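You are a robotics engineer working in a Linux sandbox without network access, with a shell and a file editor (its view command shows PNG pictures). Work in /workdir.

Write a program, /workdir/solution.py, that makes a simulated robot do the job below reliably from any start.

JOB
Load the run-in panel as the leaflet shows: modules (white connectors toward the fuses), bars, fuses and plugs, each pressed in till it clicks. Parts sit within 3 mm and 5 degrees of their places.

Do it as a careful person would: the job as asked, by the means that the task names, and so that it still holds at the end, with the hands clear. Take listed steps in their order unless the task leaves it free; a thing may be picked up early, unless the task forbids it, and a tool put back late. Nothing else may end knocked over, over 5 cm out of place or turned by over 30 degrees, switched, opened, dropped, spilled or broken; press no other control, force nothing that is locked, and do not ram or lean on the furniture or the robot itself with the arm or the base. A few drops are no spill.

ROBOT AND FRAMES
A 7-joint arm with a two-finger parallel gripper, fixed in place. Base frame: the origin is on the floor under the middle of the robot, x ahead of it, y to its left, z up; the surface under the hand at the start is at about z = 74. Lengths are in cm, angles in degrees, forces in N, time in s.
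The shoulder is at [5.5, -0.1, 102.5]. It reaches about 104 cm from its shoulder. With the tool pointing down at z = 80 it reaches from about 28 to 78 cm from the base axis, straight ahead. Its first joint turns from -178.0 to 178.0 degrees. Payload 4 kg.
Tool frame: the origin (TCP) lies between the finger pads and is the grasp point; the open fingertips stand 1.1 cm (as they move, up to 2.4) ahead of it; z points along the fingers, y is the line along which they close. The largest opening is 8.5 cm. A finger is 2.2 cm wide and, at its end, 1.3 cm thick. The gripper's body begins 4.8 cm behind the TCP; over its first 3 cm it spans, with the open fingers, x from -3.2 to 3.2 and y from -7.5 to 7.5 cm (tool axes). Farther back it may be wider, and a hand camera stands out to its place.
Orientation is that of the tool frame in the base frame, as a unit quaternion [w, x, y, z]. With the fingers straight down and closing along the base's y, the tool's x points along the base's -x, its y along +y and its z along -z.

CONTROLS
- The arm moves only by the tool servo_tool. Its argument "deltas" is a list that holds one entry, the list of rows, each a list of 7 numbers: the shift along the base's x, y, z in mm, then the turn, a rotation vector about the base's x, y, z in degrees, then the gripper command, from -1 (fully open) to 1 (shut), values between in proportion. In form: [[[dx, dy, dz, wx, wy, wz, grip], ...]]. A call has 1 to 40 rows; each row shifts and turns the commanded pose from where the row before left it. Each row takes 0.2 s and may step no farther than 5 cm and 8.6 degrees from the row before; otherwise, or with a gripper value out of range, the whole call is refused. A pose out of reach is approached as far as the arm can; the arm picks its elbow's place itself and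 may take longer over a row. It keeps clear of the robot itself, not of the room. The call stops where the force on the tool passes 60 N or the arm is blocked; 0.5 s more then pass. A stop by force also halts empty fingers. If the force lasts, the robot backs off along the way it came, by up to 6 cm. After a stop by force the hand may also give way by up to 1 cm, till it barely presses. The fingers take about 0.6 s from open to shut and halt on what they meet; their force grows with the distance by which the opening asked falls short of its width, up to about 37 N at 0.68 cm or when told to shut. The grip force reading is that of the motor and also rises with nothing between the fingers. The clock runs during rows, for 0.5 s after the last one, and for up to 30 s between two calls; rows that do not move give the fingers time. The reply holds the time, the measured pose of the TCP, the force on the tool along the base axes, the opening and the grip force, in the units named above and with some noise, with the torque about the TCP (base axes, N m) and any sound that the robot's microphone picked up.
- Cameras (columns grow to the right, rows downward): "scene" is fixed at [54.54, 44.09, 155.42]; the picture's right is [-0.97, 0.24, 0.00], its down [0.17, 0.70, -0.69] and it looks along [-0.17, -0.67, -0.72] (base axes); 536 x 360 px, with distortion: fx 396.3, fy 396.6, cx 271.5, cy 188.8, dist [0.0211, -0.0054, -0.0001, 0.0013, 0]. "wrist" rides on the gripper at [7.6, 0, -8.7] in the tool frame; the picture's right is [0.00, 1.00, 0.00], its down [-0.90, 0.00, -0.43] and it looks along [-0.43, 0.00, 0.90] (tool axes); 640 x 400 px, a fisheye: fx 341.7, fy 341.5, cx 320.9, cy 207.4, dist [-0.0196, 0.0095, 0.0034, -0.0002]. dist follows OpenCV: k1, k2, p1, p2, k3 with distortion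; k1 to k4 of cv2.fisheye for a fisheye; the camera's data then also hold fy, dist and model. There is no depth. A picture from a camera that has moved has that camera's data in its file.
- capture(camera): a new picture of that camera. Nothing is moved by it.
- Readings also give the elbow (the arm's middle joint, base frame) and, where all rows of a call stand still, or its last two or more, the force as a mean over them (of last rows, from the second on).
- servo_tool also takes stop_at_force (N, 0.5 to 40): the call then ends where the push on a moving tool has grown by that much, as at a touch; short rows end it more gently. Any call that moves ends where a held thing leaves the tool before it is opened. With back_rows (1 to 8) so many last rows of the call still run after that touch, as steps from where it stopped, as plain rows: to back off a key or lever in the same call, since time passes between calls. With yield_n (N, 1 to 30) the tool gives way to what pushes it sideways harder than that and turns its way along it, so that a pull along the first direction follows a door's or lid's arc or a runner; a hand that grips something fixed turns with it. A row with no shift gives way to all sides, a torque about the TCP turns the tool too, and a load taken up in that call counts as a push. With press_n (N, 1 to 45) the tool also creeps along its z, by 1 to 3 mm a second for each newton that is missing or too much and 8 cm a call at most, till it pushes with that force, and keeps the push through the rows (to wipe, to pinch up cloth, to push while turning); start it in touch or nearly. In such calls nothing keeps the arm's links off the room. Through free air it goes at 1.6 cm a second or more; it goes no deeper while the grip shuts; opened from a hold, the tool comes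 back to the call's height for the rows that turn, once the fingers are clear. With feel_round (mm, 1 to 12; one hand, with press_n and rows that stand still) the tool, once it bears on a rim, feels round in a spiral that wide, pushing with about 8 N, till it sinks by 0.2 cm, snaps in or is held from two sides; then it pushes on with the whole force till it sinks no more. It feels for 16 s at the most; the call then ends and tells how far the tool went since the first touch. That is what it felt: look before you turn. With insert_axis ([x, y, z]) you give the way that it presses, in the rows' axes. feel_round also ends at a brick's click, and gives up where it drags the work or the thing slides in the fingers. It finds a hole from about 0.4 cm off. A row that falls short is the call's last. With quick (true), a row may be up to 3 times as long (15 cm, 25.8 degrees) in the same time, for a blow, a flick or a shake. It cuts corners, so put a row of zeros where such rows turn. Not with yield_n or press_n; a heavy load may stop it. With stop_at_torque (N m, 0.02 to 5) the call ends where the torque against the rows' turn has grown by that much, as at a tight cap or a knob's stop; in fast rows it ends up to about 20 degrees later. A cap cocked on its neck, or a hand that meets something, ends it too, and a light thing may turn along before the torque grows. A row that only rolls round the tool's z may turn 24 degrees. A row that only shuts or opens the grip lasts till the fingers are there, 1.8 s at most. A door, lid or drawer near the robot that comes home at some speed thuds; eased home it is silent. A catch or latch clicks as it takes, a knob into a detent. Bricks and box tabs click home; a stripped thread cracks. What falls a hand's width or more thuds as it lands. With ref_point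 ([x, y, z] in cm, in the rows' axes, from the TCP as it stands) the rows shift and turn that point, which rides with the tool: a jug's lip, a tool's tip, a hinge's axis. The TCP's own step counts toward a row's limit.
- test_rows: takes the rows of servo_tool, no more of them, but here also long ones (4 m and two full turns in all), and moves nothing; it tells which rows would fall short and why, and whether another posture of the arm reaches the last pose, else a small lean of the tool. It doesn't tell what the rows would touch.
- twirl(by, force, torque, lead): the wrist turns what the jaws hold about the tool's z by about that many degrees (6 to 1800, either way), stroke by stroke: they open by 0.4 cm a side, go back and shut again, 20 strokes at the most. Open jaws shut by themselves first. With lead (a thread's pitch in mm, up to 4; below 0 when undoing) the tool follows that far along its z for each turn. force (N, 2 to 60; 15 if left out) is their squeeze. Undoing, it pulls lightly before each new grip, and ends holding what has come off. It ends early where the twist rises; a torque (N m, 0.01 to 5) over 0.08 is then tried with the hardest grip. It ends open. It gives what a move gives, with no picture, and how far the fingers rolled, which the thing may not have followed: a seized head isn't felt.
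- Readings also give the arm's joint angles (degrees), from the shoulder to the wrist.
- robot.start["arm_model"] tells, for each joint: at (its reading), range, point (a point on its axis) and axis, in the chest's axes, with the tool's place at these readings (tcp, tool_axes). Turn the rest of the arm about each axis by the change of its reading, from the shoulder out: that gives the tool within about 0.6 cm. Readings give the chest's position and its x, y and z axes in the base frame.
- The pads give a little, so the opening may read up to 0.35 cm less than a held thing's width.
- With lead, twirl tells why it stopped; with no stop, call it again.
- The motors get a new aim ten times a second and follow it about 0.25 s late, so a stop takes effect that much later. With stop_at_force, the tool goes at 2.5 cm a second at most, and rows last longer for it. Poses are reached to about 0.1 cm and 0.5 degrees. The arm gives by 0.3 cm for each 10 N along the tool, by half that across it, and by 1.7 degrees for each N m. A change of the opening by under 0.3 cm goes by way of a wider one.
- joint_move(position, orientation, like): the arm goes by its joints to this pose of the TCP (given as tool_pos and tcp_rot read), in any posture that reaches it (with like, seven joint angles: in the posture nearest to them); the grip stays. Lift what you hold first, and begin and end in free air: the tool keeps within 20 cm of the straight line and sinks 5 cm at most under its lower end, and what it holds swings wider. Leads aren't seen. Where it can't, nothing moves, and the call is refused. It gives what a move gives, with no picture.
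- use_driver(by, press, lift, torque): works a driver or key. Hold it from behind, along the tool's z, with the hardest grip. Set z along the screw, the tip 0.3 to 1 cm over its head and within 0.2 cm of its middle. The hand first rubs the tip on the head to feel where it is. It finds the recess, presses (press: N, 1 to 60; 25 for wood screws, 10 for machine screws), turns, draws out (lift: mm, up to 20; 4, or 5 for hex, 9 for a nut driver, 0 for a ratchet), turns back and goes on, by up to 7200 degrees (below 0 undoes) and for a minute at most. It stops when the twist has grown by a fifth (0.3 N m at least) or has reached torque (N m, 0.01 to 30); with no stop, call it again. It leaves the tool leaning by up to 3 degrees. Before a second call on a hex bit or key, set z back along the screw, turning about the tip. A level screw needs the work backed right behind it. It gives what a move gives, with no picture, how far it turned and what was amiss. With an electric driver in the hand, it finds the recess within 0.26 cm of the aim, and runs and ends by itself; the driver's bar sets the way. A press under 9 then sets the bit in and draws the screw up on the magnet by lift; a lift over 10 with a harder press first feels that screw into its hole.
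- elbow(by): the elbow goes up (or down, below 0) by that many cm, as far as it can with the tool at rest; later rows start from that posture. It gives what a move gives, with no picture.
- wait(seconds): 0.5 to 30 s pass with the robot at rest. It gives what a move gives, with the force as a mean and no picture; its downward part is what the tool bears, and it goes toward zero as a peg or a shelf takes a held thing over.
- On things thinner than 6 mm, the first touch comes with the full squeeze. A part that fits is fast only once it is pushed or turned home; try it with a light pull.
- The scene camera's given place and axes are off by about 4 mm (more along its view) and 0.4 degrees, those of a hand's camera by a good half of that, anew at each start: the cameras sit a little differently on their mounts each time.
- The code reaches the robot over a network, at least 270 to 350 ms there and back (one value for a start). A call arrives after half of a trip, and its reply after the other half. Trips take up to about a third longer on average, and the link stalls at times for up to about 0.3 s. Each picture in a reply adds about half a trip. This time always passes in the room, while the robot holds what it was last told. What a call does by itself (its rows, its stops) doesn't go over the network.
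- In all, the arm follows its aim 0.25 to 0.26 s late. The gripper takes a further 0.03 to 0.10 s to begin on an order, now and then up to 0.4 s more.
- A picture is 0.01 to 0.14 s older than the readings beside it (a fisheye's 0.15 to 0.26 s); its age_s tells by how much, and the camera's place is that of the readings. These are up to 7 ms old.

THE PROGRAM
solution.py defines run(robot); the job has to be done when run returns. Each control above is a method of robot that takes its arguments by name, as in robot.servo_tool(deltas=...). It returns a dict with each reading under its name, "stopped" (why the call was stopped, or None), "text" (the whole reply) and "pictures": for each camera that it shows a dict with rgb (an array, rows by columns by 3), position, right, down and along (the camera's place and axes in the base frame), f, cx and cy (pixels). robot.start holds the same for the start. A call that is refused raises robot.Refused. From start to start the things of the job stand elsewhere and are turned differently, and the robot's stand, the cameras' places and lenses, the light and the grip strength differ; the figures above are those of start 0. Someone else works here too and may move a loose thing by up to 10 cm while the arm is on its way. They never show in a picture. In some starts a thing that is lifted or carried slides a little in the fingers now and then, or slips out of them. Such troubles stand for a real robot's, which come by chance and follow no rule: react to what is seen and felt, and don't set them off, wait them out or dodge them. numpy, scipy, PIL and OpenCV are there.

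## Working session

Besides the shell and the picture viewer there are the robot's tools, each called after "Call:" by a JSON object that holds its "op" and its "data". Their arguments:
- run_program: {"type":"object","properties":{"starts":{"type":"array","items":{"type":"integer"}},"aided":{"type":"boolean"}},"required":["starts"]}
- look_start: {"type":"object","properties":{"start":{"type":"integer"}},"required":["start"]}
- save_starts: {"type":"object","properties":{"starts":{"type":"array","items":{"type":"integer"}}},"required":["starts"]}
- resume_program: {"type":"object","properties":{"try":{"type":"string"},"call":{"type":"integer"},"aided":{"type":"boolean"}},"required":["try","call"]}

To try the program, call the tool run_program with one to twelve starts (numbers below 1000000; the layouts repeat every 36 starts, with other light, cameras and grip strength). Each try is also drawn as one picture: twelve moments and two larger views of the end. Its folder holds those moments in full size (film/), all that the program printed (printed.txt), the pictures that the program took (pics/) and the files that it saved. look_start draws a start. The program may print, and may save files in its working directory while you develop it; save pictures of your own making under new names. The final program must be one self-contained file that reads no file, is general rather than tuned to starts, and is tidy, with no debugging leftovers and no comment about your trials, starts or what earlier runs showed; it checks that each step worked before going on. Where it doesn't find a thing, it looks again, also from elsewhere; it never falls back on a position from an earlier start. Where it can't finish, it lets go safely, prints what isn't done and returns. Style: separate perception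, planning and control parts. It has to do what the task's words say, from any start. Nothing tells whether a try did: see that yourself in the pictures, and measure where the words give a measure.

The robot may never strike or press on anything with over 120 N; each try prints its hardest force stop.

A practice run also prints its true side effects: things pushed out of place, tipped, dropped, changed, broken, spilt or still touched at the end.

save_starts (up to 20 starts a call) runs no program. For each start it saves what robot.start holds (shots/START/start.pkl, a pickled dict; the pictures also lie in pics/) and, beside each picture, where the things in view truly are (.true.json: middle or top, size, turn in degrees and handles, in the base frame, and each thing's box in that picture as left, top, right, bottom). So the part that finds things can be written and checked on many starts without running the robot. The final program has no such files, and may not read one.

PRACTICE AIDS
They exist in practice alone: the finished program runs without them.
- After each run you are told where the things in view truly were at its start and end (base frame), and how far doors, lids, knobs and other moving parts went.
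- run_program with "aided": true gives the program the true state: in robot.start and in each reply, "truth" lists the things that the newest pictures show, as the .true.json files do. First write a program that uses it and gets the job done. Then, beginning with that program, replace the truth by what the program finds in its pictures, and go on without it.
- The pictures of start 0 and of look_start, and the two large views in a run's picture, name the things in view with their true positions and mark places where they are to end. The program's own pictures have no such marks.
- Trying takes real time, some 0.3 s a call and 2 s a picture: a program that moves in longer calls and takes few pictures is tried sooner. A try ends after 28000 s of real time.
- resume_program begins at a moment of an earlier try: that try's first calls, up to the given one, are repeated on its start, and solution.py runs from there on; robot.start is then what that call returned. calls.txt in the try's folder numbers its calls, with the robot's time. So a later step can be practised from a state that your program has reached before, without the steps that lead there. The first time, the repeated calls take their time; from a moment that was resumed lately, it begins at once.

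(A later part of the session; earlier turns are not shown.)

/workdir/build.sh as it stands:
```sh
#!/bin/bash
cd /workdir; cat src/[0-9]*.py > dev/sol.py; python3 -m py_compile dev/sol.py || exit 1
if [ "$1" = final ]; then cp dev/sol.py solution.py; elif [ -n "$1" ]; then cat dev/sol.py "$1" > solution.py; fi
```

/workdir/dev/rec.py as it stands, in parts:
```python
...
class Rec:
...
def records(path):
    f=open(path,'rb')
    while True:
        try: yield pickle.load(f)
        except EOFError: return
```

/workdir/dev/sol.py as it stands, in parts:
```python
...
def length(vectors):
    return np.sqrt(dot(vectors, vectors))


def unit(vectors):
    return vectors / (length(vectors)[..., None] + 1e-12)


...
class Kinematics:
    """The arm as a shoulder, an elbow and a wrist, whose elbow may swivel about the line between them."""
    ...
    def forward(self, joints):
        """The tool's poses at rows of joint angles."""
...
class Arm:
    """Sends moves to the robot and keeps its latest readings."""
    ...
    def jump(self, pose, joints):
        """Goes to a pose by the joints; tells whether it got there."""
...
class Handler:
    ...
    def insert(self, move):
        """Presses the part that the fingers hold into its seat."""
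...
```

Call:
{"op": "run_program", "data": {"starts": [0,3,10,12], "aided": true}}

```text
start 0: the program ran to its end; ended at 367 s after 183 calls; force stops 0; side effects: ri blue is still touched; picture: runs/010_start0/film.png
truly, at the start (base frame, cm): plug-in module middle [63.5, 1.7, 74.8], turned 66.0 degrees; plug-in module middle [53.4, 4.5, 74.8], turned 122.0 degrees; plug-in module middle [61.7, -39.7, 74.8], turned -64.0 degrees; plug-in module middle [68.7, -3.4, 74.8], turned -151.0 degrees; plug-in module middle [33.6, -14.1, 74.8], turned 80.0 degrees; plug-in module middle [49.5, -24.6, 74.8], turned -17.0 degrees; plug-in module middle [47.5, -4.7, 74.8], turned 65.0 degrees; plug-in module middle [21.5, -25.6, 74.8], turned 9.0 degrees; plug-in module middle [73.4, -25.2, 74.8], turned -37.0 degrees; hold-down bar middle [11.6, -54.2, 76.2], turned -137.0 degrees; hold-down bar middle [-2.5, -49.0, 75.0], turned 62.0 degrees; hold-down bar middle [21.3, -77.3, 75.0], turned -136.0 degrees; fuse middle [35.2, -55.0, 74.3], turned -14.0 degrees; fuse middle [41.0, -59.3, 74.3], turned 115.0 degrees; fuse middle [2.5, -54.1, 74.3], turned -84.0 degrees; supply link middle [23.0, -68.9, 75.5], turned -178.0 degrees
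truly, at the end (base frame, cm): plug-in module middle [44.3, -34.4, 76.5], turned -135.0 degrees; plug-in module middle [35.2, -34.1, 76.5], turned -135.0 degrees; plug-in module middle [30.8, -38.5, 76.5], turned -135.0 degrees; plug-in module middle [39.9, -38.7, 76.5], turned -135.0 degrees; plug-in module middle [26.2, -33.8, 76.5], turned -135.0 degrees; plug-in module middle [49.4, -24.7, 115.9], turned -17.0 degrees; plug-in module middle [47.5, -4.7, 74.8], turned 65.0 degrees; plug-in module middle [21.5, -25.6, 74.8], turned 9.0 degrees; plug-in module middle [73.4, -25.2, 74.8], turned -37.0 degrees; hold-down bar middle [11.6, -54.2, 76.2], turned -137.0 degrees; hold-down bar middle [-2.5, -49.0, 75.0], turned 62.0 degrees; hold-down bar middle [21.3, -77.3, 75.0], turned -136.0 degrees; fuse middle [35.2, -55.0, 74.3], turned -14.0 degrees; fuse middle [41.0, -59.3, 74.3], turned 115.0 degrees; fuse middle [2.5, -54.1, 74.3], turned -84.0 degrees; supply link middle [23.0, -68.9, 75.5], turned -178.0 degrees
blue module: the hand couldn't get there; trying again
Stopped: the hand couldn't get there
Not done: blue module, red module, red module, red module, bar, bar, bar, pink fuse, orange fuse, purple fuse, white plug, yellow plug

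start 3: the program ran to its end; ended at 820 s after 406 calls; force stops 0; side effects: ri fuse pink is still touched; picture: runs/010_start3/film.png
truly, at the start (base frame, cm): plug-in module middle [45.7, 4.2, 74.8], turned 146.0 degrees; plug-in module middle [40.9, -2.0, 74.8], turned 105.0 degrees; plug-in module middle [51.2, -20.8, 74.8], turned 56.0 degrees; plug-in module middle [74.5, -19.9, 74.8], turned 93.0 degrees; plug-in module middle [63.6, -20.1, 74.8], turned 58.0 degrees; plug-in module middle [41.3, -12.6, 75.4], turned 36.0 degrees; plug-in module middle [65.5, 7.4, 74.8], turned 50.0 degrees; plug-in module middle [68.9, -12.3, 74.8], turned 72.0 degrees; plug-in module middle [60.3, -27.5, 74.8], turned 97.0 degrees; hold-down bar middle [21.5, -69.9, 75.0], turned -156.0 degrees; hold-down bar middle [-5.4, -46.7, 75.0], turned 69.0 degrees; hold-down bar middle [10.1, -56.1, 76.2], turned -135.0 degrees; fuse middle [33.6, -54.6, 74.3], turned 124.0 degrees; fuse middle [9.4, -30.9, 74.3], turned 156.0 degrees; fuse middle [-7.3, -60.1, 74.3], turned -56.0 degrees; supply link middle [5.6, -74.1, 75.5], turned 152.0 degrees
truly, at the end (base frame, cm): plug-in module middle [44.3, -27.3, 76.5], turned -135.0 degrees; plug-in module middle [35.2, -27.0, 76.5], turned -135.0 degrees; plug-in module middle [30.8, -31.4, 76.5], turned -135.0 degrees; plug-in module middle [26.2, -26.7, 76.5], turned -135.0 degrees; plug-in module middle [39.9, -31.7, 76.5], turned -135.0 degrees; plug-in module middle [34.9, -18.0, 76.5], turned -135.0 degrees; plug-in module middle [30.5, -22.4, 76.5], turned -135.0 degrees; plug-in module middle [35.5, -36.1, 76.5], turned -135.0 degrees; plug-in module middle [39.6, -22.6, 76.5], turned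 -135.0 degrees; hold-down bar middle [30.5, -22.4, 78.4], turned -135.0 degrees; hold-down bar middle [35.2, -27.0, 78.4], turned 45.0 degrees; hold-down bar middle [39.9, -31.7, 78.4], turned -135.0 degrees; fuse middle [33.6, -54.6, 74.3], turned 124.0 degrees; fuse middle [9.4, -30.9, 74.3], turned 156.0 degrees; fuse middle [52.5, 13.6, 146.0], turned 65.0 degrees; supply link middle [5.6, -74.1, 75.5], turned 152.0 degrees
red module: it slipped out of the fingers; trying again
pink fuse: the hand couldn't get there; trying again
Stopped: the hand couldn't get there
Not done: pink fuse, orange fuse, purple fuse, white plug, yellow plug

start 10: the program ran to its end; ended at 865 s after 429 calls; force stops 0; side effects: ri fuse pink is still touched; picture: runs/010_start10/film.png
truly, at the start (base frame, cm): plug-in module middle [58.4, 14.3, 74.8], turned -115.0 degrees; plug-in module middle [32.4, -11.5, 75.1], turned 18.0 degrees; plug-in module middle [81.4, -17.6, 74.8], turned 30.0 degrees; plug-in module middle [48.8, -31.8, 75.2], turned 114.0 degrees; plug-in module middle [70.1, -18.8, 74.8], turned -167.0 degrees; plug-in module middle [52.8, -19.7, 75.2], turned 24.0 degrees; plug-in module middle [55.2, -11.7, 75.7], turned -42.0 degrees; plug-in module middle [55.5, -28.3, 74.8], turned -99.0 degrees; plug-in module middle [39.6, -1.0, 74.8], turned -9.0 degrees; hold-down bar middle [4.5, -48.4, 76.2], turned -130.0 degrees; hold-down bar middle [-2.0, -63.2, 75.9], turned 52.0 degrees; hold-down bar middle [36.1, -50.5, 75.0], turned -146.0 degrees; fuse middle [9.0, -37.4, 74.3], turned 65.0 degrees; fuse middle [11.1, -54.8, 74.3], turned 123.0 degrees; fuse middle [7.5, -68.9, 74.7], turned 45.0 degrees; supply link middle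 [22.5, -73.3, 75.5], turned 159.0 degrees
truly, at the end (base frame, cm): plug-in module middle [30.8, -31.4, 76.5], turned -135.0 degrees; plug-in module middle [35.2, -27.0, 76.5], turned -135.0 degrees; plug-in module middle [44.3, -27.3, 76.5], turned -135.0 degrees; plug-in module middle [34.9, -18.0, 76.5], turned -135.0 degrees; plug-in module middle [26.2, -26.7, 76.5], turned -135.0 degrees; plug-in module middle [39.9, -31.7, 76.5], turned -135.0 degrees; plug-in module middle [39.6, -22.6, 76.5], turned -135.0 degrees; plug-in module middle [35.5, -36.1, 76.5], turned -135.0 degrees; plug-in module middle [30.5, -22.4, 76.5], turned -135.0 degrees; hold-down bar middle [39.9, -31.7, 78.4], turned 45.0 degrees; hold-down bar middle [30.5, -22.4, 78.4], turned 45.0 degrees; hold-down bar middle [35.2, -27.0, 78.4], turned 45.0 degrees; fuse middle [9.0, -37.4, 74.3], turned 65.0 degrees; fuse middle [11.1, -54.8, 74.3], turned 123.0 degrees; fuse middle [51.6, 12.9, 146.5], turned 58.0 degrees; supply link middle [22.5, -73.3, 75.5], turned 159.0 degrees
blue module: it slipped out of the fingers; trying again
pink fuse: the hand couldn't get there; trying again
Stopped: the hand couldn't get there
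Not done: pink fuse, orange fuse, purple fuse, white plug, yellow plug

start 12: the program ran to its end; ended at 955 s after 467 calls; force stops 0; side effects: ri fuse orange is still touched; picture: runs/010_start12/film.png
truly, at the start (base frame, cm): plug-in module middle [62.8, 5.4, 74.8], turned 75.0 degrees; plug-in module middle [63.2, -25.5, 74.8], turned 72.0 degrees; plug-in module middle [74.4, -28.1, 74.8], turned 71.0 degrees; plug-in module middle [51.1, -3.0, 74.8], turned 74.0 degrees; plug-in module middle [56.6, 1.5, 74.8], turned 111.0 degrees; plug-in module middle [35.1, -19.4, 74.8], turned 115.0 degrees; plug-in module middle [78.8, 1.7, 74.8], turned -12.0 degrees; plug-in module middle [67.4, -35.1, 74.8], turned 109.0 degrees; plug-in module middle [43.1, -12.3, 74.8], turned 151.0 degrees; hold-down bar middle [25.2, -73.8, 75.0], turned 42.0 degrees; hold-down bar middle [11.7, -47.7, 75.0], turned 37.0 degrees; hold-down bar middle [20.7, -59.6, 76.2], turned -135.0 degrees; fuse middle [11.4, -41.3, 74.3], turned -24.0 degrees; fuse middle [44.3, -53.4, 74.3], turned -41.0 degrees; fuse middle [42.1, -56.6, 74.3], turned -75.0 degrees; supply link middle [7.2, -63.6, 75.5], turned -1.0 degrees
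truly, at the end (base frame, cm): plug-in module middle [54.9, -30.8, 76.5], turned -135.0 degrees; plug-in module middle [45.8, -30.6, 76.5], turned -135.0 degrees; plug-in module middle [41.4, -34.9, 76.5], turned -135.0 degrees; plug-in module middle [45.5, -21.5, 76.5], turned -135.0 degrees; plug-in module middle [50.5, -35.2, 76.5], turned -135.0 degrees; plug-in module middle [36.8, -30.3, 76.5], turned -135.0 degrees; plug-in module middle [50.2, -26.2, 76.5], turned -135.0 degrees; plug-in module middle [46.1, -39.6, 76.5], turned -135.0 degrees; plug-in module middle [41.1, -25.9, 76.5], turned -135.0 degrees; hold-down bar middle [41.1, -25.9, 78.4], turned 45.0 degrees; hold-down bar middle [45.8, -30.6, 78.4], turned -135.0 degrees; hold-down bar middle [50.5, -35.2, 78.4], turned 45.0 degrees; fuse middle [11.4, -41.3, 74.3], turned -24.0 degrees; fuse middle [53.8, 0.9, 149.2], turned 137.0 degrees; fuse middle [31.2, -35.9, 76.5], turned 45.0 degrees; supply link middle [7.2, -63.6, 75.5], turned -1.0 degrees
orange fuse: the hand couldn't get there; trying again
Stopped: the hand couldn't get there
Not done: orange fuse, purple fuse, white plug, yellow plug
```

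```bash
cd /workdir; git add -A >/dev/null; git commit -qm "first full pipeline"; sed -n 28,62p runs/010_start0/log.txt | cut -c1-230; echo ...; tail -28 runs/010_start0/log.txt | cut -c1-330
```

```text
  SEARCH 24s []
  PLAN green module at [-45.3  -5.3  -0.6] -> seat [-6.2  6.6  0.5] cost 0.3 w 3.2 spare 0.65 lean [8, 0] 2.6s
#28 joint [0, 0, 0, 0, -1, 0, 0]  t=87.6 p=[63.37, 1.45, 81.9] F=[0.3, -0.1, 0.7] gap=8.52 [-3, 46, 0, 80, -10, 50, -105] 
#29 capture wrist real=148
  CONFIRM green module True [ 0.12 -0.03 -0.02] [-0.   0.  -0.2] share 0.66 up [0.14 0.   0.99] 0.8s
  PLAN green module at [-45.4  -5.3  -0.6] -> seat [-6.2  6.6  0.5] cost 0.2 w 3.2 spare 0.65 lean [8, 0] 0.4s
#30 servo [0.0, 0.0, 0.0]  t=90.9 p=[63.35, 1.41, 81.91] F=[0.8, 0.1, -0.3] gap=4.51  ['mean force: [-0.28, -0.03, -0.39]']
#31 servo [0.7, 0.7, -20.1] {'stop_at_force': 8} t=92.8 p=[63.38, 1.41, 79.9] F=[-0.4, 0.4, -0.4] gap=4.51  
#32 servo [0.4, 0.7, -0.0] {'stop_at_force': 8} t=93.8 p=[63.41, 1.53, 79.94] F=[-0.3, 0.7, -0.8] gap=4.51  
#33 servo [0.1, -0.5, -0.4] {'stop_at_force': 8} t=94.9 p=[63.39, 1.41, 79.82] F=[0.6, -0.3, -1.0] gap=4.51  
#34 servo [0.3, 0.7, -24.2] {'stop_at_force': 5} t=96.8 p=[63.43, 1.48, 77.45] F=[1.1, -0.5, 0.2] gap=4.51  
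#35 servo [-0.1, -0.0, -5.5] {'stop_at_force': 2.5} t=99.0 p=[63.5, 1.53, 76.88] F=[-0.1, -0.6, 0.1] gap=4.51  
#36 servo [0.0, 0.0, 0.0]  t=100.3 p=[63.47, 1.5, 76.85] F=[0.1, -0.4, -0.5] gap=3.19  ['mean force: [-0.15, -0.04, 0.27]']
#37 servo [-0.2, 0.1, 50.0]  t=102.2 p=[63.49, 1.58, 81.96] F=[-0.3, -1.7, 0.3] gap=3.19  
#38 joint [-1, 0, -2, 0, 2, 0, -1]  t=112.9 p=[44.21, -34.46, 88.51] F=[0.1, 0.1, -0.8] gap=3.19 [-43, 36, -2, 86, 2, 58, 86] 
#39 joint [-1, 0, -2, 0, 2, 0, -1]  t=114.3 p=[44.26, -34.46, 83.49] F=[-1.2, -0.6, -0.7] gap=3.19 [-43, 40, -2, 89, 2, 50, 86] 
#40 servo [-0.0, 0.1, -33.4] {'stop_at_force': 8} t=116.5 p=[44.24, -34.45, 80.07] F=[0.6, 0.4, 0.5] gap=3.19  
#41 servo [0.2, -0.0, 0.8] {'stop_at_force': 8} t=117.6 p=[44.27, -34.47, 80.17] F=[-0.2, -0.2, -0.5] gap=3.19  
#42 servo [-0.1, 0.2, -0.2] {'stop_at_force': 8} t=118.6 p=[44.25, -34.47, 80.16] F=[0.7, -0.6, -0.6] gap=3.19  
#43 capture wrist real=184
  INHAND green module share 0.52 d [-0.14  0.05  0.03] rot [ 0.   1.1 -0. ]
#44 servo [1.0, 1.8, -7.8] {'stop_at_force': 8} t=120.6 p=[44.33, -34.25, 79.36] F=[-0.9, -0.4, 1.0] gap=3.19  
#45 servo [0.2, -0.4, 0.2] {'stop_at_force': 8} t=121.7 p=[44.34, -34.29, 79.42] F=[0.1, 0.7, -1.3] gap=3.19  
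#46 servo [0.1, -0.0, -0.4] {'stop_at_force': 8} t=122.7 p=[44.41, -34.28, 79.36] F=[0.8, -0.1, 0.4] gap=3.19  
#47 servo [0.0, 0.0, -12.3] {'stop_at_force': 6} t=126.0 p=[44.22, -34.37, 78.54] F=[-4.8, -0.3, 0.6] gap=3.19  ['heard: snap', 'stopped in row 12: the force on the tool changed by as much as was asked; the commanded po']
  INSERTED green module [ 0.12 -0.03  0.05] [0.1 0.5 0. ] ['snap']
#48 servo [0.0, 0.0, 0.0]  t=127.3 p=[44.37, -34.3, 78.64] F=[-0.2, -0.4, 0.8] gap=3.81  ['mean force: [-0.51, -0.18, -0.21]']
#49 servo [0.0, 0.0, 15.0]  t=129.0 p=[44.39, -34.29, 80.1] F=[0.3, 0.1, -0.5] gap=3.81  
#50 servo [0.0, 0.0, 35.0]  t=130.2 p=[44.33, -34.28, 83.55] F=[0.0, 0.1, 0.0] gap=3.81  
#51 servo [0.0, 0.0, 0.0]  t=131.7 p=[44.36, -34.29, 83.57] F=[0.9, 0.3, 0.3] gap=8.51  ['mean force: [0.05, 0.2, 0.05]']
#52 capture wrist real=199
  SITS green module True [ 0.15 -0.02 -0.03] [ 0.1  1.  -0.1] share 0.61
  PLAN green module at [-14.7  22.7  -0.6] -> seat [6.2 0.  0.5] cost 0.4 w 3.2 spare 0.65 lean [8, 0] 0.7s
#53 joint [0, 0, 0, 0, 0, 0, 0]  t=134.5 p=[44.33, -34.28, 88.66] F=[-0.8, -0.1, 0.1] gap=8.51 [-41, 36, 0, 86, 2, 58, 85] 
#54 joint [-1, 0, -2, 0, 2, 0, -1]  t=138.6 p=[61.53, -39.48, 81.89] F=[0.1, -0.3, 0.1] gap=8.51 [-34, 57, -2, 56, 7, 59, 147] 
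...
  PLAN blue module at [-16.7   3.3  -0.5] -> seat [-6.2 -6.6  0.5] cost 3.3 w 3.2 spare 0.28 lean [31, 22] 0.2s
#161 servo [0.0, 0.0, 0.0]  t=341.2 p=[48.93, -24.61, 82.46] F=[0.1, 0.0, -0.8] gap=3.73  ['mean force: [0.03, 0.06, -0.04]']
#162 servo [-0.3, 1.0, -20.2] {'stop_at_force': 8} t=343.1 p=[48.91, -24.41, 80.43] F=[-0.7, -0.4, 0.7] gap=3.73  
#163 servo [-0.1, -1.0, 0.1] {'stop_at_force': 8} t=344.2 p=[48.84, -24.54, 80.45] F=[0.6, 0.3, -0.2] gap=3.73  
#164 servo [0.6, 0.3, -0.1] {'stop_at_force': 8} t=345.2 p=[48.95, -24.55, 80.44] F=[0.1, 0.2, -0.1] gap=3.73  
#165 servo [-0.5, 0.4, -25.0] {'stop_at_force': 5} t=347.3 p=[48.82, -24.46, 77.91] F=[0.1, 0.5, -0.3] gap=3.73  
#166 servo [0.8, -0.5, -4.7] {'stop_at_force': 2.5} t=349.6 p=[48.92, -24.53, 77.48] F=[-0.1, 0.4, 0.4] gap=3.73  
#167 servo [0.0, 0.0, 0.0]  t=350.8 p=[48.92, -24.53, 77.48] F=[0.3, 0.0, -0.3] gap=3.21  ['mean force: [-0.13, -0.2, -0.14]']
#168 servo [0.0, 0.1, 50.0]  t=352.7 p=[48.91, -24.54, 82.42] F=[-0.3, 0.1, -0.1] gap=3.21  
#169 joint [-2, -3, -3, 1, 2, 3, 0]  t=354.6 p=[48.96, -24.54, 87.45] F=[1.0, -0.4, 0.3] gap=3.21 [2, 32, 52, 125, 91, -36, -80] 
#170 joint_move REFUSED it found no way there; nothing moved
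#171 joint_move REFUSED it found no way there; nothing moved
#172 joint [0, -3, -1, 1, 3, 2, -1]  t=357.2 p=[48.96, -24.54, 92.5] F=[1.0, 0.2, -0.3] gap=3.21 [10, 27, 62, 121, 106, -38, -95] 
#173 joint_move REFUSED it found no way there; nothing moved
#174 joint [2, -3, 1, 1, 2, 1, -1]  t=359.3 p=[49.0, -24.5, 97.5] F=[-0.9, -0.2, -0.7] gap=3.21 [18, 24, 72, 116, 118, -44, -107] 
#175 joint_move REFUSED it found no way there; nothing moved
  PRINT blue module: the hand couldn't get there; trying again
#176 servo [0.0, 0.0, 30.0]  t=360.9 p=[48.87, -24.56, 100.56] F=[0.9, 0.1, 0.1] gap=3.21  
#177 joint_move REFUSED it found no way there; nothing moved
#178 joint [3, -3, 2, 1, 4, 1, -2]  t=363.0 p=[48.89, -24.58, 105.59] F=[0.3, -0.7, -0.4] gap=3.21 [29, 19, 85, 107, 133, -52, -122] 
#179 joint_move REFUSED it found no way there; nothing moved
#180 joint_move REFUSED it found no way there; nothing moved
#181 joint [5, -2, 4, 2, 3, 1, -1]  t=365.2 p=[48.84, -24.55, 110.6] F=[0.1, -0.4, -0.6] gap=3.21 [35, 18, 92, 100, 138, -60, -128] 
#182 joint_move REFUSED it found no way there; nothing moved
  PRINT Stopped: the hand couldn't get there
#183 servo [0.0, 0.0, 80.0]  t=367.2 p=[48.93, -24.54, 118.6] F=[0.6, -0.1, -0.6] gap=3.21  
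  PRINT Not done: blue module, red module, red module, red module, bar, bar, bar, pink fuse, orange fuse, purple fuse, white plug, yellow plug
END cpu 53s mem 239MB real 434sbash: git: command not found
bash: git: command not found
```

```bash
cd /workdir; mkdir -p snap; cp -r src snap/src_01; cat > dev/t13.py <<'E'
from ds import *
for run in sys.argv[1:]:
    seen=0; n=-1; ok=[]
    for name,k,r in records(run+'/rec.pkl'):
        n+=1
        if name=='start': K=Kinematics(r)
        if name=='joint_move':
            a,b=np.array(last['joint angles']),np.array(k['like']); P=K.forward(np.linspace(a,b,40))[:,:3,3]
            u=unit(P[-1]-P[0]); t=np.clip((P-P[0])@u,0,length(P[-1]-P[0])); dev=length(P-P[0]-t[:,None]*u).max(); sink=min(P[0,2],P[-1,2])-P[:,2].min()
            if isinstance(r,str):
                if seen<4: print(run[-8:],n,'REF',a.round().astype(int),b.round().astype(int),f'dev {dev:.0f} sink {sink:.1f}',r[:40])
                seen+=1
            else: ok.append((dev,sink,np.abs(np.array(r['joint angles'])-b).max()))
        if not isinstance(r,str) and 'joint angles' in r: last=r
        if name=='servo_tool' and r['stopped'] and not globals().get('said'): said=1; print(r['text'])
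    print('ok max',np.max(ok,0))
E
export OMP_NUM_THREADS=1; python3 dev/t13.py runs/010_start*; grep -h -A14 "PLAN pink" runs/010_start3/log.txt | cut -c1-200 | head -40
```

```text
t: 126.0
tool_pos: [44.22, -34.37, 78.54]
tcp_rot: [0.003, 0.924, 0.383, -0.004]
contact_force: [-4.8, -0.3, 0.6]
torque: [0.17, -0.33, -0.03]
finger_gap: 3.19
finger_force: 36.6
joint angles: [-41.9, 44.9, -0.2, 91.5, 1.0, 43.5, 86.0]
elbow: [27.99, -20.35, 132.19]
joints allow a turn about the tool's z of: [310.0, -130.0]
chest position: [0.0, -0.01, 102.48]
chest axes: [[1.0, 0.0, 0.0001], [0.0, 1.0, 0.0], [-0.0001, 0.0, 1.0]]
heard: snap
stopped in row 12: the force on the tool changed by as much as was asked; the commanded pose now lies on the row's line, as far along as the tool got
0_start0 170 REF [  2  32  52 125  91 -36 -80] [ -24   27    0  109   26   56 -128] dev 12 sink 0.0 it found no way there; nothing moved
0_start0 171 REF [  2  32  52 125  91 -36 -80] [ -24   27    0  109   26   56 -128] dev 12 sink 0.0 it found no way there; nothing moved
0_start0 173 REF [ 10  27  62 121 106 -38 -95] [ -24   27    0  109   26   56 -128] dev 14 sink 0.0 it found no way there; nothing moved
0_start0 175 REF [  18   24   72  116  118  -44 -107] [ -24   27    0  109   26   56 -128] dev 15 sink 0.0 it found no way there; nothing moved
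ok max [16.373  1.707  4.913]
_start10 65 REF [ -18   71    2   18  -14   81 -131] [-30  32   0  94   9  56  70] dev 4 sink 0.0 it found no way there; nothing moved
_start10 415 REF [  49   28    0  124 -102  -53   37] [-90  31   0  95 -26  83 -35] dev 27 sink 3.0 it found no way there; nothing moved
_start10 417 REF [  48   21   -1  121 -108  -56   48] [-90  37   0  99 -26  74 -30] dev 29 sink 1.2 it found no way there; nothing moved
_start10 419 REF [  46   10   -3  108 -120  -66   72] [-90  31   0  95 -26  83 -35] dev 35 sink 0.3 it found no way there; nothing moved
ok max [ 32.517   5.962 124.209]
_start12 455 REF [-28  23  -1 135  76 -43 -27] [-75  43   0  72 -32  87 -52] dev 14 sink 7.5 it found no way there; nothing moved
_start12 457 REF [-28   5  -2 124 107 -44 -69] [-75  43   0  72 -32  87 -52] dev 21 sink 4.3 it found no way there; nothing moved
_start12 459 REF [-28  -3  -1 108 126 -56 -98] [-75  43   0  72 -32  87 -52] dev 33 sink 2.5 it found no way there; nothing moved
_start12 461 REF [ -26    0    0   64  138  -84 -130] [-75  39   0  61 -32  99 -60] dev 48 sink 1.8 it found no way there; nothing moved
ok max [14.432  4.632  3.9  ]
0_start3 395 REF [-17  28  -1 122 102 -52 -38] [-90  31   0  95 -26  83 -35] dev 30 sink 6.7 it found no way there; nothing moved
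0_start3 397 REF [-16  15   1 113 116 -61 -64] [-90  31   0  95 -26  83 -35] dev 36 sink 5.4 it found no way there; nothing moved
0_start3 399 REF [-15   7   2  98 124 -73 -84] [-90  31   0  95 -26  83 -35] dev 44 sink 3.7 it found no way there; nothing moved
0_start3 401 REF [ -14   10    4   53  126  -99 -118] [-90  25   0  85 -26  98 -42] dev 56 sink 3.0 it found no way there; nothing moved
ok max [27.803  2.404 19.391]
  PLAN pink fuse at [53.5 -6.7 -1.1] -> ASIDE [-41.3 -16.6  -1.1] cost 0.7 w 1.9 spare 0.65 lean [0, 0] 2.4s
#358 joint [0, 0, 0, 0, 0, 0, 0]  t=735.2 p=[-7.18, -60.52, 81.67] F=[-0.2, 1.0, 0.8] gap=8.46 [-102, 54, 0, 64, 0, 62, 48] 
#359 capture wrist real=812
  CONFIRM pink fuse True [ 0.   -0.03 -0.07] [-2.1 -0.   0. ] share 0.64 up [ 1. -0. -0.] 1.0s
  PLAN pink fuse at [53.5 -6.7 -1.1] -> ASIDE [-41.3 -16.6  -1.1] cost 0.6 w 1.9 spare 0.65 lean [0, 0] 1.2s
#360 servo [0.0, 0.0, 0.0]  t=739.3 p=[-7.18, -60.52, 81.69] F=[0.1, -0.5, -0.9] gap=3.21  ['mean force: [0.24, -0.06, 0.05]']
#361 servo [-0.4, 0.9, -21.8] {'stop_at_force': 8} t=741.2 p=[-7.2, -60.37, 79.48] F=[0.2, 0.1, -0.3] gap=3.21  
#362 servo [-0.2, -0.6, 0.3] {'stop_at_force': 8} t=742.4 p=[-7.26, -60.47, 79.47] F=[0.5, 1.0, -0.6] gap=3.21  
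#363 servo [0.4, 0.4, 0.4] {'stop_at_force': 8} t=743.4 p=[-7.17, -60.49, 79.54] F=[0.3, -0.3, -0.4] gap=3.21  
#364 servo [-0.5, 0.6, -23.8] {'stop_at_force': 5} t=745.3 p=[-7.31, -60.43, 77.18] F=[-0.4, 0.1, -0.4] gap=3.21  
#365 servo [0.9, 0.0, -6.4] {'stop_at_force': 2.5} t=747.9 p=[-7.15, -60.36, 76.48] F=[-0.6, -1.4, -0.4] gap=3.21  
#366 servo [0.0, 0.0, 0.0]  t=749.2 p=[-7.15, -60.37, 76.49] F=[0.2, 0.8, 0.0] gap=1.91  ['mean force: [-0.04, -0.14, 0.0]']
#367 servo [0.1, 0.1, 50.0]  t=751.1 p=[-7.18, -60.32, 81.56] F=[0.5, -0.3, -0.2] gap=1.91  
#368 joint [1, 0, 2, 0, -2, 0, 2]  t=761.2 p=[52.34, 13.32, 86.48] F=[-0.7, 0.6, -0.6] gap=1.91 [17, 34, 2, 94, -2, 51, -134] 
#369 joint [1, 0, 3, 0, -3, 0, 3]  t=762.7 p=[52.35, 13.3, 81.46] F=[-0.3, 0.7, 0.4] gap=1.91 [18, 39, 3, 97, -3, 44, -133] 
#370 servo [-0.5, 0.4, -37.7] {'stop_at_force': 8} t=765.3 p=[52.11, 13.39, 77.73] F=[-0.3, 0.3, 0.0] gap=1.91  
#371 servo [1.9, -0.5, -0.4] {'stop_at_force': 8} t=766.4 p=[52.3, 13.45, 77.69] F=[-0.7, 0.8, 0.9] gap=1.91  
#372 servo [-0.0, -1.1, -0.0] {'stop_at_force': 8} t=767.4 p=[52.35, 13.29, 77.73] F=[-0.5, 0.5, -0.4] gap=1.91  
#373 capture wrist real=847
--
  PLAN pink fuse at [-41.  -16.5  -1.2] -> seat [14.1 -6.6  0.8] cost 3.3 w 1.9 spare 0.65 lean [53, 37] 0.3s
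#382 joint [2, 0, 3, 0, -2, 0, 2]  t=781.1 p=[52.27, 13.37, 86.44] F=[-0.4, 0.4, 0.3] gap=8.51 [17, 34, 3, 95, -3, 51, -133] 
#383 joint [-1, 0, -2, 0, 1, 1, -1]  t=788.1 p=[51.48, 11.89, 86.47] F=[-0.5, 0.4, -0.6] gap=8.51 [-17, 38, -2, 125, 90, -50, -22] 
#384 joint [-2, 0, -2, 0, 0, 1, 1]  t=789.7 p=[51.5, 11.89, 81.45] F=[-0.3, 0.4, -0.6] gap=8.51 [-18, 47, -2, 126, 83, -50, -10] 
#385 capture wrist real=864
  CONFIRM pink fuse True [ 0.02 -0.04  0.08] [2.1 0.1 0.6] share 0.60 up [1. 0. 0.] 0.4s
  PLAN pink fuse at [-40.9 -16.4  -1.2] -> seat [14.1 -6.6  0.8] cost 2.7 w 1.9 spare 0.65 lean [52, 37] 0.2s
#386 servo [0.0, 0.0, 0.0]  t=792.3 p=[51.49, 11.91, 81.46] F=[-0.1, -0.5, -0.3] gap=3.17  ['mean force: [0.35, 0.04, -0.09]']
#387 servo [0.9, -0.4, -21.7] {'stop_at_force': 8} t=794.2 p=[51.66, 11.78, 79.34] F=[0.3, -0.3, 0.2] gap=3.11  
#388 servo [-0.8, 0.9, -0.5] {'stop_at_force': 8} t=795.3 p=[51.54, 11.87, 79.24] F=[-0.2, 0.2, -0.7] gap=3.11  
#389 servo [0.4, -0.0, 0.5] {'stop_at_force': 8} t=796.3 p=[51.54, 11.87, 79.35] F=[0.0, 0.2, 0.4] gap=3.11  
#390 servo [0.4, -0.0, -24.1] {'stop_at_force': 5} t=798.2 p=[51.63, 11.97, 76.91] F=[-1.0, 0.2, 0.6] gap=3.16  
#391 servo [-0.5, -1.0, -5.9] {'stop_at_force': 2.5} t=800.6 p=[51.56, 11.87, 76.33] F=[-0.3, -0.3, 0.2] gap=3.11  
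#392 servo [0.0, 0.0, 0.0]  t=801.9 p=[51.58, 11.87, 76.36] F=[-0.2, -0.2, -0.9] gap=1.93  ['mean force: [-0.06, 0.5, -0.1]']
#393 servo [0.3, -0.1, 50.0]  t=803.7 p=[51.52, 11.86, 81.28] F=[0.4, -0.2, 0.1] gap=1.93  
#394 joint [-1, 0, -1, 0, 1, 0, 0]  t=806.2 p=[51.53, 11.88, 93.34] F=[0.1, 0.1, 0.0] gap=1.93 [-17, 28, -1, 122, 102, -52, -38] 
#395 joint_move REFUSED it found no way there; nothing moved
#396 joint [0, 0, 1, 0, 0, 0, 0]  t=808.9 p=[51.54, 11.85, 105.33] F=[-0.4, 0.1, 0.3] gap=1.93 [-16, 15, 1, 113, 116, -61, -64] 
#397 joint_move REFUSED it found no way there; nothing moved
#398 joint [2, 0, 2, 0, 0, -1, 0]  t=811.5 p=[51.56, 11.81, 117.38] F=[0.4, -0.5, -0.3] gap=1.93 [-15, 7, 2, 98, 124, -73, -84] 
```

```bash
cd /workdir; sed -n 168,172p runs/010_start0/calls.txt | cut -c1-150; cat > dev/x_jm.py <<'E'
import sys; sys.path.insert(0,'/workdir/dev')
from rec import Rec, records
def run(robot):
    R=Rec(robot); arm=Arm(R); arm.grip=1.0
    recs=list(records('/workdir/runs/010_start0/rec.pkl')); K=Kinematics(recs[0][2]); k=recs[170][1]
    a,b=arm.joints,np.array(k['like'])
    def go(q):
        ok=arm.jump(K.forward(q[None])[0],q); print(ok,q.round().astype(int),(arm.joints-q).round().astype(int)); return ok
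    for f in (1,.75,.5,.25):
        if go(a+(b-a)*f): break
    for f in (1,.75,.5):
        if go(a+(b-a)*f) and f==1: break
    go(b)
    print('back'); go(a)
    r=R.test_rows(deltas=[[[0,0,10,0,0,20,1]]]); print(r['text'][:600], list(r))
E
./build.sh dev/x_jm.py
```

```text
168 352.7 s servo_tool
169 354.6 s joint_move
170 357.2 s joint_move
171 359.3 s joint_move
172 360.9 s servo_tool
```

Call:
{"op": "resume_program", "data": {"try": "runs/010_start0", "call": 169}}

```text
start 0: the program crashed; ended at 364 s after 10 calls; force stops 0; side effects: ri blue is still touched; picture: runs/011_start0/film.png
truly, at the start (base frame, cm): plug-in module middle [63.5, 1.7, 74.8], turned 66.0 degrees; plug-in module middle [53.4, 4.5, 74.8], turned 122.0 degrees; plug-in module middle [61.7, -39.7, 74.8], turned -64.0 degrees; plug-in module middle [68.7, -3.4, 74.8], turned -151.0 degrees; plug-in module middle [33.6, -14.1, 74.8], turned 80.0 degrees; plug-in module middle [49.5, -24.6, 74.8], turned -17.0 degrees; plug-in module middle [47.5, -4.7, 74.8], turned 65.0 degrees; plug-in module middle [21.5, -25.6, 74.8], turned 9.0 degrees; plug-in module middle [73.4, -25.2, 74.8], turned -37.0 degrees; hold-down bar middle [11.6, -54.2, 76.2], turned -137.0 degrees; hold-down bar middle [-2.5, -49.0, 75.0], turned 62.0 degrees; hold-down bar middle [21.3, -77.3, 75.0], turned -136.0 degrees; fuse middle [35.2, -55.0, 74.3], turned -14.0 degrees; fuse middle [41.0, -59.3, 74.3], turned 115.0 degrees; fuse middle [2.5, -54.1, 74.3], turned -84.0 degrees; supply link middle [23.0, -68.9, 75.5], turned -178.0 degrees
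truly, at the end (base frame, cm): plug-in module middle [44.3, -34.4, 76.5], turned -135.0 degrees; plug-in module middle [35.2, -34.1, 76.5], turned -135.0 degrees; plug-in module middle [30.8, -38.5, 76.5], turned -135.0 degrees; plug-in module middle [39.9, -38.7, 76.5], turned -135.0 degrees; plug-in module middle [26.2, -33.8, 76.5], turned -135.0 degrees; plug-in module middle [34.9, -25.2, 86.4], turned -135.0 degrees; plug-in module middle [47.5, -4.7, 74.8], turned 65.0 degrees; plug-in module middle [21.5, -25.6, 74.8], turned 9.0 degrees; plug-in module middle [73.4, -25.2, 74.8], turned -37.0 degrees; hold-down bar middle [11.6, -54.2, 76.2], turned -137.0 degrees; hold-down bar middle [-2.5, -49.0, 75.0], turned 62.0 degrees; hold-down bar middle [21.3, -77.3, 75.0], turned -136.0 degrees; fuse middle [35.2, -55.0, 74.3], turned -14.0 degrees; fuse middle [41.0, -59.3, 74.3], turned 115.0 degrees; fuse middle [2.5, -54.1, 74.3], turned -84.0 degrees; supply link middle [23.0, -68.9, 75.5], turned -178.0 degrees
False [ -24   27    0  109   26   56 -128] [ 26   5  52  16  65 -91  48]
False [ -18   28   13  113   42   33 -116] [ 19   4  39  12  49 -68  36]
False [ -11   29   26  117   58   10 -104] [ 13   3  26   8  33 -45  24]
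True [ -5  31  39 121  74 -12 -92] [-2 -2 -3  1 -2  2  3]
False [ -24   27    0  109   26   56 -128] [ 17   2  36  13  47 -66  39]
True [ -18   28   13  113   42   33 -116] [ 0  0  1  0 -1  0  1]
True [ -11   29   26  117   58   10 -104] [ 2  0  2  1 -2 -1  2]
True [ -24   27    0  109   26   56 -128] [ 2  0  3  0 -1 -1  1]
back
False [  2  32  52 125  91 -35 -80] [-24  -5 -49 -16 -66  90 -46]
Traceback (most recent call last):
  File "solution.py", line 1868, in run
    r=R.test_rows(deltas=[[[0,0,10,0,0,20,1]]]); print(r['text'][:600], list(r))
  File "/workdir/dev/rec.py", line 21, in call
    s.say(f"#{s.n} {name[:5]} {d} {o or ''} t={r['t']} p={r['tool_pos']} F={r['contact_force']} gap={r['finger_gap']}",np.round(r['joint angles']).astype(int).tolist() if name=='joint_move' else '',extra or '')
                                               ~^^^^^
KeyError: 't'
```

```bash
cd /workdir; sed -i "s/            else:\$/            elif name=='test_rows': s.say(f'#{s.n} test_rows',r['text'][:300])\n            else:/" dev/rec.py; grep -h -A22 "PLAN pink" runs/010_start12/log.txt | cut -c1-210 | sed -n '4,45p' | grep -v "joint\|capture"; echo; grep -h -B8 -A12 "slipped" runs/010_start3/log.txt | cut -c1-330 | head -24; grep -h -B4 -A1 "slipped" runs/010_start10/log.txt | cut -c1-330 | head -8; grep -h "INHAND\|INSERTED" runs/010_start1[02]/log.txt | cut -c1-120 | paste - - | sed 's/  INHAND//; s/INSERTED [a-z]* *[a-z]* //'
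```

```text
  CONFIRM pink fuse True [-0.    0.02 -0.01] [-0.2  0.   0. ] share 0.69 up [ 1. -0. -0.] 1.0s
  PLAN pink fuse at [21.1 15.8 -1.2] -> ASIDE [-28.3 -16.6  -1.1] cost 0.6 w 1.9 spare 0.65 lean [0, 0] 2.2s
#355 servo [0.0, 0.0, 0.0]  t=750.3 p=[42.22, -56.89, 81.7] F=[0.9, -0.9, -0.5] gap=3.11  ['mean force: [0.26, -0.12, -0.06]']
#356 servo [-0.1, -0.3, -21.6] {'stop_at_force': 8} t=752.1 p=[42.24, -56.96, 79.65] F=[0.2, 0.2, -0.7] gap=3.11  
#357 servo [-0.3, 0.4, -1.1] {'stop_at_force': 8} t=753.2 p=[42.22, -56.99, 79.59] F=[0.3, 0.4, -0.2] gap=3.11  
#358 servo [-0.1, 0.7, -0.5] {'stop_at_force': 8} t=754.2 p=[42.26, -56.88, 79.44] F=[0.5, -0.6, -1.6] gap=3.11  
#359 servo [-0.5, -0.4, -22.5] {'stop_at_force': 5} t=756.1 p=[42.2, -56.84, 77.08] F=[0.2, -0.2, 0.5] gap=3.11  
#360 servo [0.1, -0.8, -5.1] {'stop_at_force': 2.5} t=758.3 p=[42.11, -56.97, 76.65] F=[-0.2, -0.5, -0.4] gap=3.11  
#361 servo [0.0, 0.0, 0.0]  t=759.5 p=[42.13, -56.96, 76.64] F=[-0.1, -0.3, -0.3] gap=1.93  ['mean force: [0.36, -0.01, -0.06]']
#362 servo [0.0, 0.0, 50.0]  t=761.4 p=[42.08, -56.87, 81.76] F=[1.3, 0.0, 0.6] gap=1.93  
#366 servo [0.4, -0.1, -37.5] {'stop_at_force': 8} t=772.8 p=[53.76, 0.61, 77.79] F=[0.1, -0.4, -0.5] gap=1.93  
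#367 servo [-0.1, 0.3, 0.5] {'stop_at_force': 8} t=773.9 p=[53.77, 0.62, 77.79] F=[0.3, 0.1, -0.5] gap=1.93  
#368 servo [-0.2, 0.2, 0.5] {'stop_at_force': 8} t=774.9 p=[53.68, 0.72, 77.91] F=[-0.8, 0.1, 0.8] gap=1.93  
  INHAND pink fuse share 0.44 d [-0.13  0.01 -0.01] rot [-0.  -0.2  0. ]
#370 servo [1.2, 0.2, -8.8] {'stop_at_force': 8} t=776.8 p=[53.7, 0.72, 76.98] F=[1.0, 0.2, 0.4] gap=1.93  
#371 servo [1.0, 0.2, 0.5] {'stop_at_force': 8} t=777.8 p=[53.9, 0.69, 77.03] F=[0.0, 0.2, 0.0] gap=1.93  
#372 servo [-1.0, 0.5, 0.0] {'stop_at_force': 8} t=778.9 p=[53.81, 0.71, 77.14] F=[-0.3, 0.8, -0.2] gap=1.93  
#373 servo [-0.1, 0.3, -8.1] {'stop_at_force': 2.5} t=781.6 p=[53.78, 0.75, 76.53] F=[-0.3, 1.0, 0.2] gap=1.93  ['stopped in row 9: the force on the tool changed by as much as was asked; the commanded pos']
#374 servo [0.0, 0.0, 0.0]  t=782.9 p=[53.78, 0.75, 76.53] F=[-0.7, -0.4, 0.1] gap=3.22  ['mean force: [-0.01, 0.32, 0.0]']
#375 servo [0.0, 0.0, 15.0]  t=784.5 p=[53.85, 0.72, 78.09] F=[0.6, -1.0, 0.2] gap=3.22  
--
  PLAN pink fuse at [-28.  -16.5  -1.3] -> seat [14.1 -6.6  0.8] cost 3.5 w 1.9 spare 0.28 lean [52, 37] 0.3s
  CONFIRM pink fuse True [ 0.11  0.01 -0.07] [ 0.6 -0.4 -0. ] share 0.64 up [1. 0. 0.] 0.4s
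  PLAN pink fuse at [-28.  -16.5  -1.2] -> seat [14.1 -6.6  0.8] cost 2.8 w 1.9 spare 0.65 lean [52, 37] 0.2s
#382 servo [0.0, 0.0, 0.0]  t=797.7 p=[52.95, -0.74, 81.44] F=[1.0, -0.2, -0.4] gap=3.17  ['mean force: [0.3, 0.03, 0.15]']
#383 servo [0.5, 0.9, -21.2] {'stop_at_force': 8} t=799.5 p=[52.83, -0.75, 79.33] F=[-0.7, -0.1, -0.7] gap=3.17  
#384 servo [1.7, 1.0, -0.1] {'stop_at_force': 8} t=800.6 p=[53.07, -0.61, 79.35] F=[0.1, -0.1, 0.5] gap=3.17  
#385 servo [-0.7, -0.4, -0.3] {'stop_at_force': 8} t=801.6 p=[52.94, -0.7, 79.36] F=[0.1, -0.1, 0.0] gap=3.17  
#386 servo [0.6, 0.5, -23.9] {'stop_at_force': 5} t=803.5 p=[53.01, -0.54, 77.02] F=[-0.1, -0.8, 0.5] gap=3.17  
#387 servo [-0.1, -1.1, -6.7] {'stop_at_force': 2.5} t=806.1 p=[53.11, -0.55, 76.31] F=[0.1, 0.0, 1.2] gap=3.17  
#388 servo [0.0, 0.0, 0.0]  t=807.4 p=[53.0, -0.53, 76.34] F=[-2.0, -0.9, 3.8] gap=1.89  ['mean force: [-1.06, -0.04, 3.44]']
#389 servo [-0.0, 0.0, 50.0]  t=809.3 p=[53.19, -0.53, 81.2] F=[0.0, -0.3, -0.3] gap=1.89  

#190 servo [0.2, 0.4, -0.8] {'stop_at_force': 8} t=419.3 p=[65.25, 6.99, 79.94] F=[-0.2, -0.3, 0.2] gap=4.53  
#191 servo [0.2, 0.4, -25.5] {'stop_at_force': 5} t=421.4 p=[65.23, 7.13, 77.42] F=[0.0, -0.2, -0.3] gap=4.53  
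#192 servo [0.4, -1.0, -5.3] {'stop_at_force': 2.5} t=423.6 p=[65.38, 7.02, 76.81] F=[0.4, 0.4, -0.4] gap=4.53  
#193 servo [0.0, 0.0, 0.0]  t=424.9 p=[65.4, 7.02, 76.83] F=[-1.0, 0.8, -0.4] gap=3.21  ['mean force: [0.27, -0.03, 0.17]']
#194 servo [-0.2, 0.2, 50.0]  t=426.8 p=[65.32, 7.03, 81.87] F=[0.2, -0.4, -0.6] gap=3.21  
#195 joint [8, 3, 2, -5, 0, 1, 19]  t=434.0 p=[44.17, -20.55, 87.87] F=[0.1, -0.2, 0.4] gap=0.0 [-26, 28, 2, 104, 0, 48, -81] ['heard: thud', 'stopped: the held thing left the tool; the commanded pose is now the measured one']
#196 joint [2, 0, 3, 0, -1, 0, 2]  t=435.5 p=[44.19, -20.56, 92.86] F=[-0.4, 0.2, -0.4] gap=0.0 [-26, 24, 3, 100, 0, 56, -81] 
#197 joint [1, 0, 1, 0, -1, 0, 1]  t=437.4 p=[39.45, -22.79, 83.46] F=[-0.6, -0.1, -0.1] gap=0.0 [-34, 30, 1, 112, -1, 38, -100] 
  PRINT red module: it slipped out of the fingers; trying again
#198 servo [0.0, 0.0, 0.0]  t=438.9 p=[39.49, -22.69, 83.45] F=[1.0, -0.1, -0.8] gap=4.49  ['mean force: [-0.03, -0.06, -0.01]']
#199 servo [-0.0, 0.0, 40.0]  t=440.6 p=[39.45, -22.65, 87.42] F=[0.5, 0.3, 0.2] gap=4.49  
#200 servo [0.0, 0.0, 0.0]  t=442.0 p=[39.44, -22.66, 87.41] F=[0.2, 0.2, -0.5] gap=8.49  ['mean force: [-0.02, 0.06, 0.16]']
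#201 joint [1, 0, 2, 0, -1, -1, 1]  t=445.4 p=[43.28, -14.89, 86.23] F=[0.0, -0.1, 0.3] gap=8.49 [9, 45, 2, 100, 42, 72, -144] 
#202 capture wrist real=516
#203 joint [-2, 0, -2, 0, 1, 0, -1]  t=449.2 p=[36.12, -23.38, 88.79] F=[0.5, 0.1, 0.2] gap=8.49 [-38, 17, -2, 120, 6, 34, -101] 
#204 capture wrist real=520
  SEARCH 1s [('red module', [-15.9, 3.4, -0.5])]
  PLAN red module at [-17.4  18.2  -0.6] -> seat [-6.2 -0.   0.5] cost 0.3 w 3.2 spare 0.65 lean [8, 0] 0.9s
#205 joint [0, 0, -1, 0, 1, 0, 0]  t=455.2 p=[60.36, -27.88, 81.89] F=[0.6, 0.6, 0.2] gap=8.49 [-31, 57, -1, 58, -6, 71, -50] 
#206 capture wrist real=528
  CONFIRM red module True [ 0.11  0.04 -0.01] [-0.1  0.1 -0.4] share 0.66 up [ 0.14 -0.    0.99] 1.2s
#119 joint [1, 0, 1, 0, -1, 0, 1]  t=261.2 p=[52.45, -20.25, 87.35] F=[0.4, 0.6, -0.7] gap=3.2 [-30, 34, 1, 95, -18, 48, -112] 
#120 joint [11, 5, 3, -14, -6, 16, -124]  t=266.7 p=[47.58, -25.38, 85.67] F=[-0.1, 0.1, -0.8] gap=0.0 [-32, 40, 3, 86, -6, 61, -36] ['stopped: the held thing left the tool; the commanded pose is now the measured one']
#121 joint [1, 0, 2, 0, -1, 0, 1]  t=268.2 p=[47.59, -25.37, 90.68] F=[0.6, 0.5, 0.0] gap=0.0 [-33, 36, 2, 83, -4, 68, -38] 
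#122 joint [-1, 0, -1, 0, 1, 0, -1]  t=275.8 p=[39.99, -31.54, 83.64] F=[0.2, -1.1, 0.2] gap=0.0 [-44, 35, -1, 100, 1, 45, 87] 
  PRINT blue module: it slipped out of the fingers; trying again
#123 servo [0.0, 0.0, 0.0]  t=277.3 p=[40.0, -31.53, 83.64] F=[0.8, 0.0, 1.0] gap=4.45  ['mean force: [-0.03, 0.08, 0.47]']
 green module share 0.53 d [-0.1   0.05  0.02] rot [ 0.  -0.5 -0. ]	  [-0.12 -0.04  0.1 ] [-0.2  0.4  0.1] ['snap']
 green module share 0.51 d [0.02 0.01 0.03] rot [ 0.  1. -0.]	  [0.2  0.02 0.03] [0.1 0.5 0.1] ['snap']
 green module share 0.47 d [-0.14  0.06  0.01] rot [ 0.  -0.6 -0. ]	  [-0.05 -0.05  0.03] [-0.  -0.2 -0.3] ['snap']
 blue module share 0.58 d [-0.04 -0.    0.04] rot [-0.   1.3 -0. ]	  [0.17 0.01 0.05] [-0.2 -0.   0.1] ['snap']
 blue module share 0.59 d [-0.11  0.05 -0.01] rot [-0.  -0.8  0. ]	  [-0.08  0.01  0.06] [-0.   0.2 -0.3] ['snap']
 blue module share 0.59 d [-0.02  0.01  0.01] rot [ 0. -0. -0.]	  [-0.07  0.    0.1 ] [-0.2  0.5 -0. ] ['snap']
 red module share 0.60 d [-0.03  0.02  0.03] rot [ 0.  -0.9  0. ]	  [-0.07 -0.02  0.08] [ 0.1  0.2 -0. ] ['snap']
 red module share 0.57 d [-0.01 -0.    0.01] rot [0.  0.1 0. ]	  [0.16 0.02 0.08] [ 0.2  0.6 -0.4] ['snap']
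 red module share 0.59 d [-0.1   0.05  0.03] rot [ 0.  -0.1 -0. ]	  [-0.09 -0.03  0.09] [-0.1  0.1  0.1] ['snap']
 bar share 0.63 d [-0.05  0.01 -0.02] rot [ 0.   0.4 -0. ]	  [-0.19 -0.03  0.02] [-0.1 -0.2 -0.3] ['snap']
 bar share 0.66 d [-0.08  0.04 -0.02] rot [-0.   0.3  0. ]	  [-0.08  0.03  0.05] [-0. -0. -0.] ['snap']
 bar share 0.61 d [-0.06  0.04 -0.  ] rot [-0.  -0.   0.1]	  [-0.1  -0.03  0.03] [-0.2  0.2 -0.1] ['snap']
 pink fuse share 0.56 d [-0.04 -0.03 -0.01] rot [ 0. -1. -0.]	  INHAND green module share 0.51 d [-0.08  0.03  0.04] rot [ 0.   0.7 -0. ]
  [0.16 0.03 0.02] [ 0.   0.2 -0. ] ['snap']	 green module share 0.50 d [ 0.1  -0.05  0.02] rot [-0.   0.4 -0. ]
  [-0.04  0.07  0.06] [ 0.7  0.1 -0. ] ['snap']	 green module share 0.50 d [-0.09  0.01 -0.  ] rot [-0.  -0.8  0. ]
 green module share 0.49 d [-0.11  0.01  0.42] rot [ 0.  -2.9  0. ]	  [-0.11  0.03 -0.02] [0.1 0.6 0. ] ['snap']
 blue module share 0.58 d [-0.04  0.06  0.01] rot [ 0.   1.4 -0. ]	  [0.09 0.08 0.1 ] [ 0.3  0.9 -0.1] ['snap']
 blue module share 0.61 d [0.04 0.   0.03] rot [-0.   0.3  0. ]	  [-0.02  0.02  0.06] [-0.2 -0.1  0.3] ['snap']
 blue module share 0.57 d [-0.12  0.07  0.03] rot [0.  0.7 0. ]	  [0.12 0.07 0.06] [0.4 0.6 0.1] ['snap']
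 red module share 0.56 d [-0.08 -0.04  0.02] rot [ 0.  -0.2 -0. ]	  [-0.08  0.06  0.08] [ 0.3 -0.1  0.1] ['snap']
 red module share 0.56 d [0.   0.02 0.01] rot [0.  0.6 0. ]	  [-0.05 -0.01  0.09] [ 0.1 -0.3 -0. ] ['snap']
 red module share 0.57 d [-0.04  0.05  0.03] rot [0.  2.7 0. ]	  [0.05 0.06 0.06] [0.1 0.6 0.2] ['snap']
 bar share 0.63 d [-0.07 -0.01 -0.01] rot [ 0.   0.1 -0. ]	  [-0.1   0.03 -0.01] [ 0.1 -0.1 -0. ] ['snap']
 bar share 0.59 d [-0.04  0.08 -0.01] rot [-0. -1.  0.]	  [-0.01  0.1   0.01] [ 0.3 -0.4 -0.1] ['snap']
 bar share 0.62 d [-0.04  0.06 -0.01] rot [-0.   0.1 -0.1]	  [ 0.03 -0.07  0.04] [ 0.3 -0.  -0.4] ['snap']
 pink fuse share 0.44 d [-0.13  0.01 -0.01] rot [-0.  -0.2  0. ]	  INHAND pink fuse share 0.50 d [ 0.03 -0.03  0.  ] rot [ 0. -0. -0.]
 pink fuse share 0.40 d [-0.08  0.01  0.  ] rot [ 0.  -0.6 -0. ]	  [0.01 0.05 0.06] [0.1 2.6 0. ] ['snap']
 orange fuse share 0.54 d [-0.12  0.04 -0.  ] rot [-0.  -0.6  0. ]	
```

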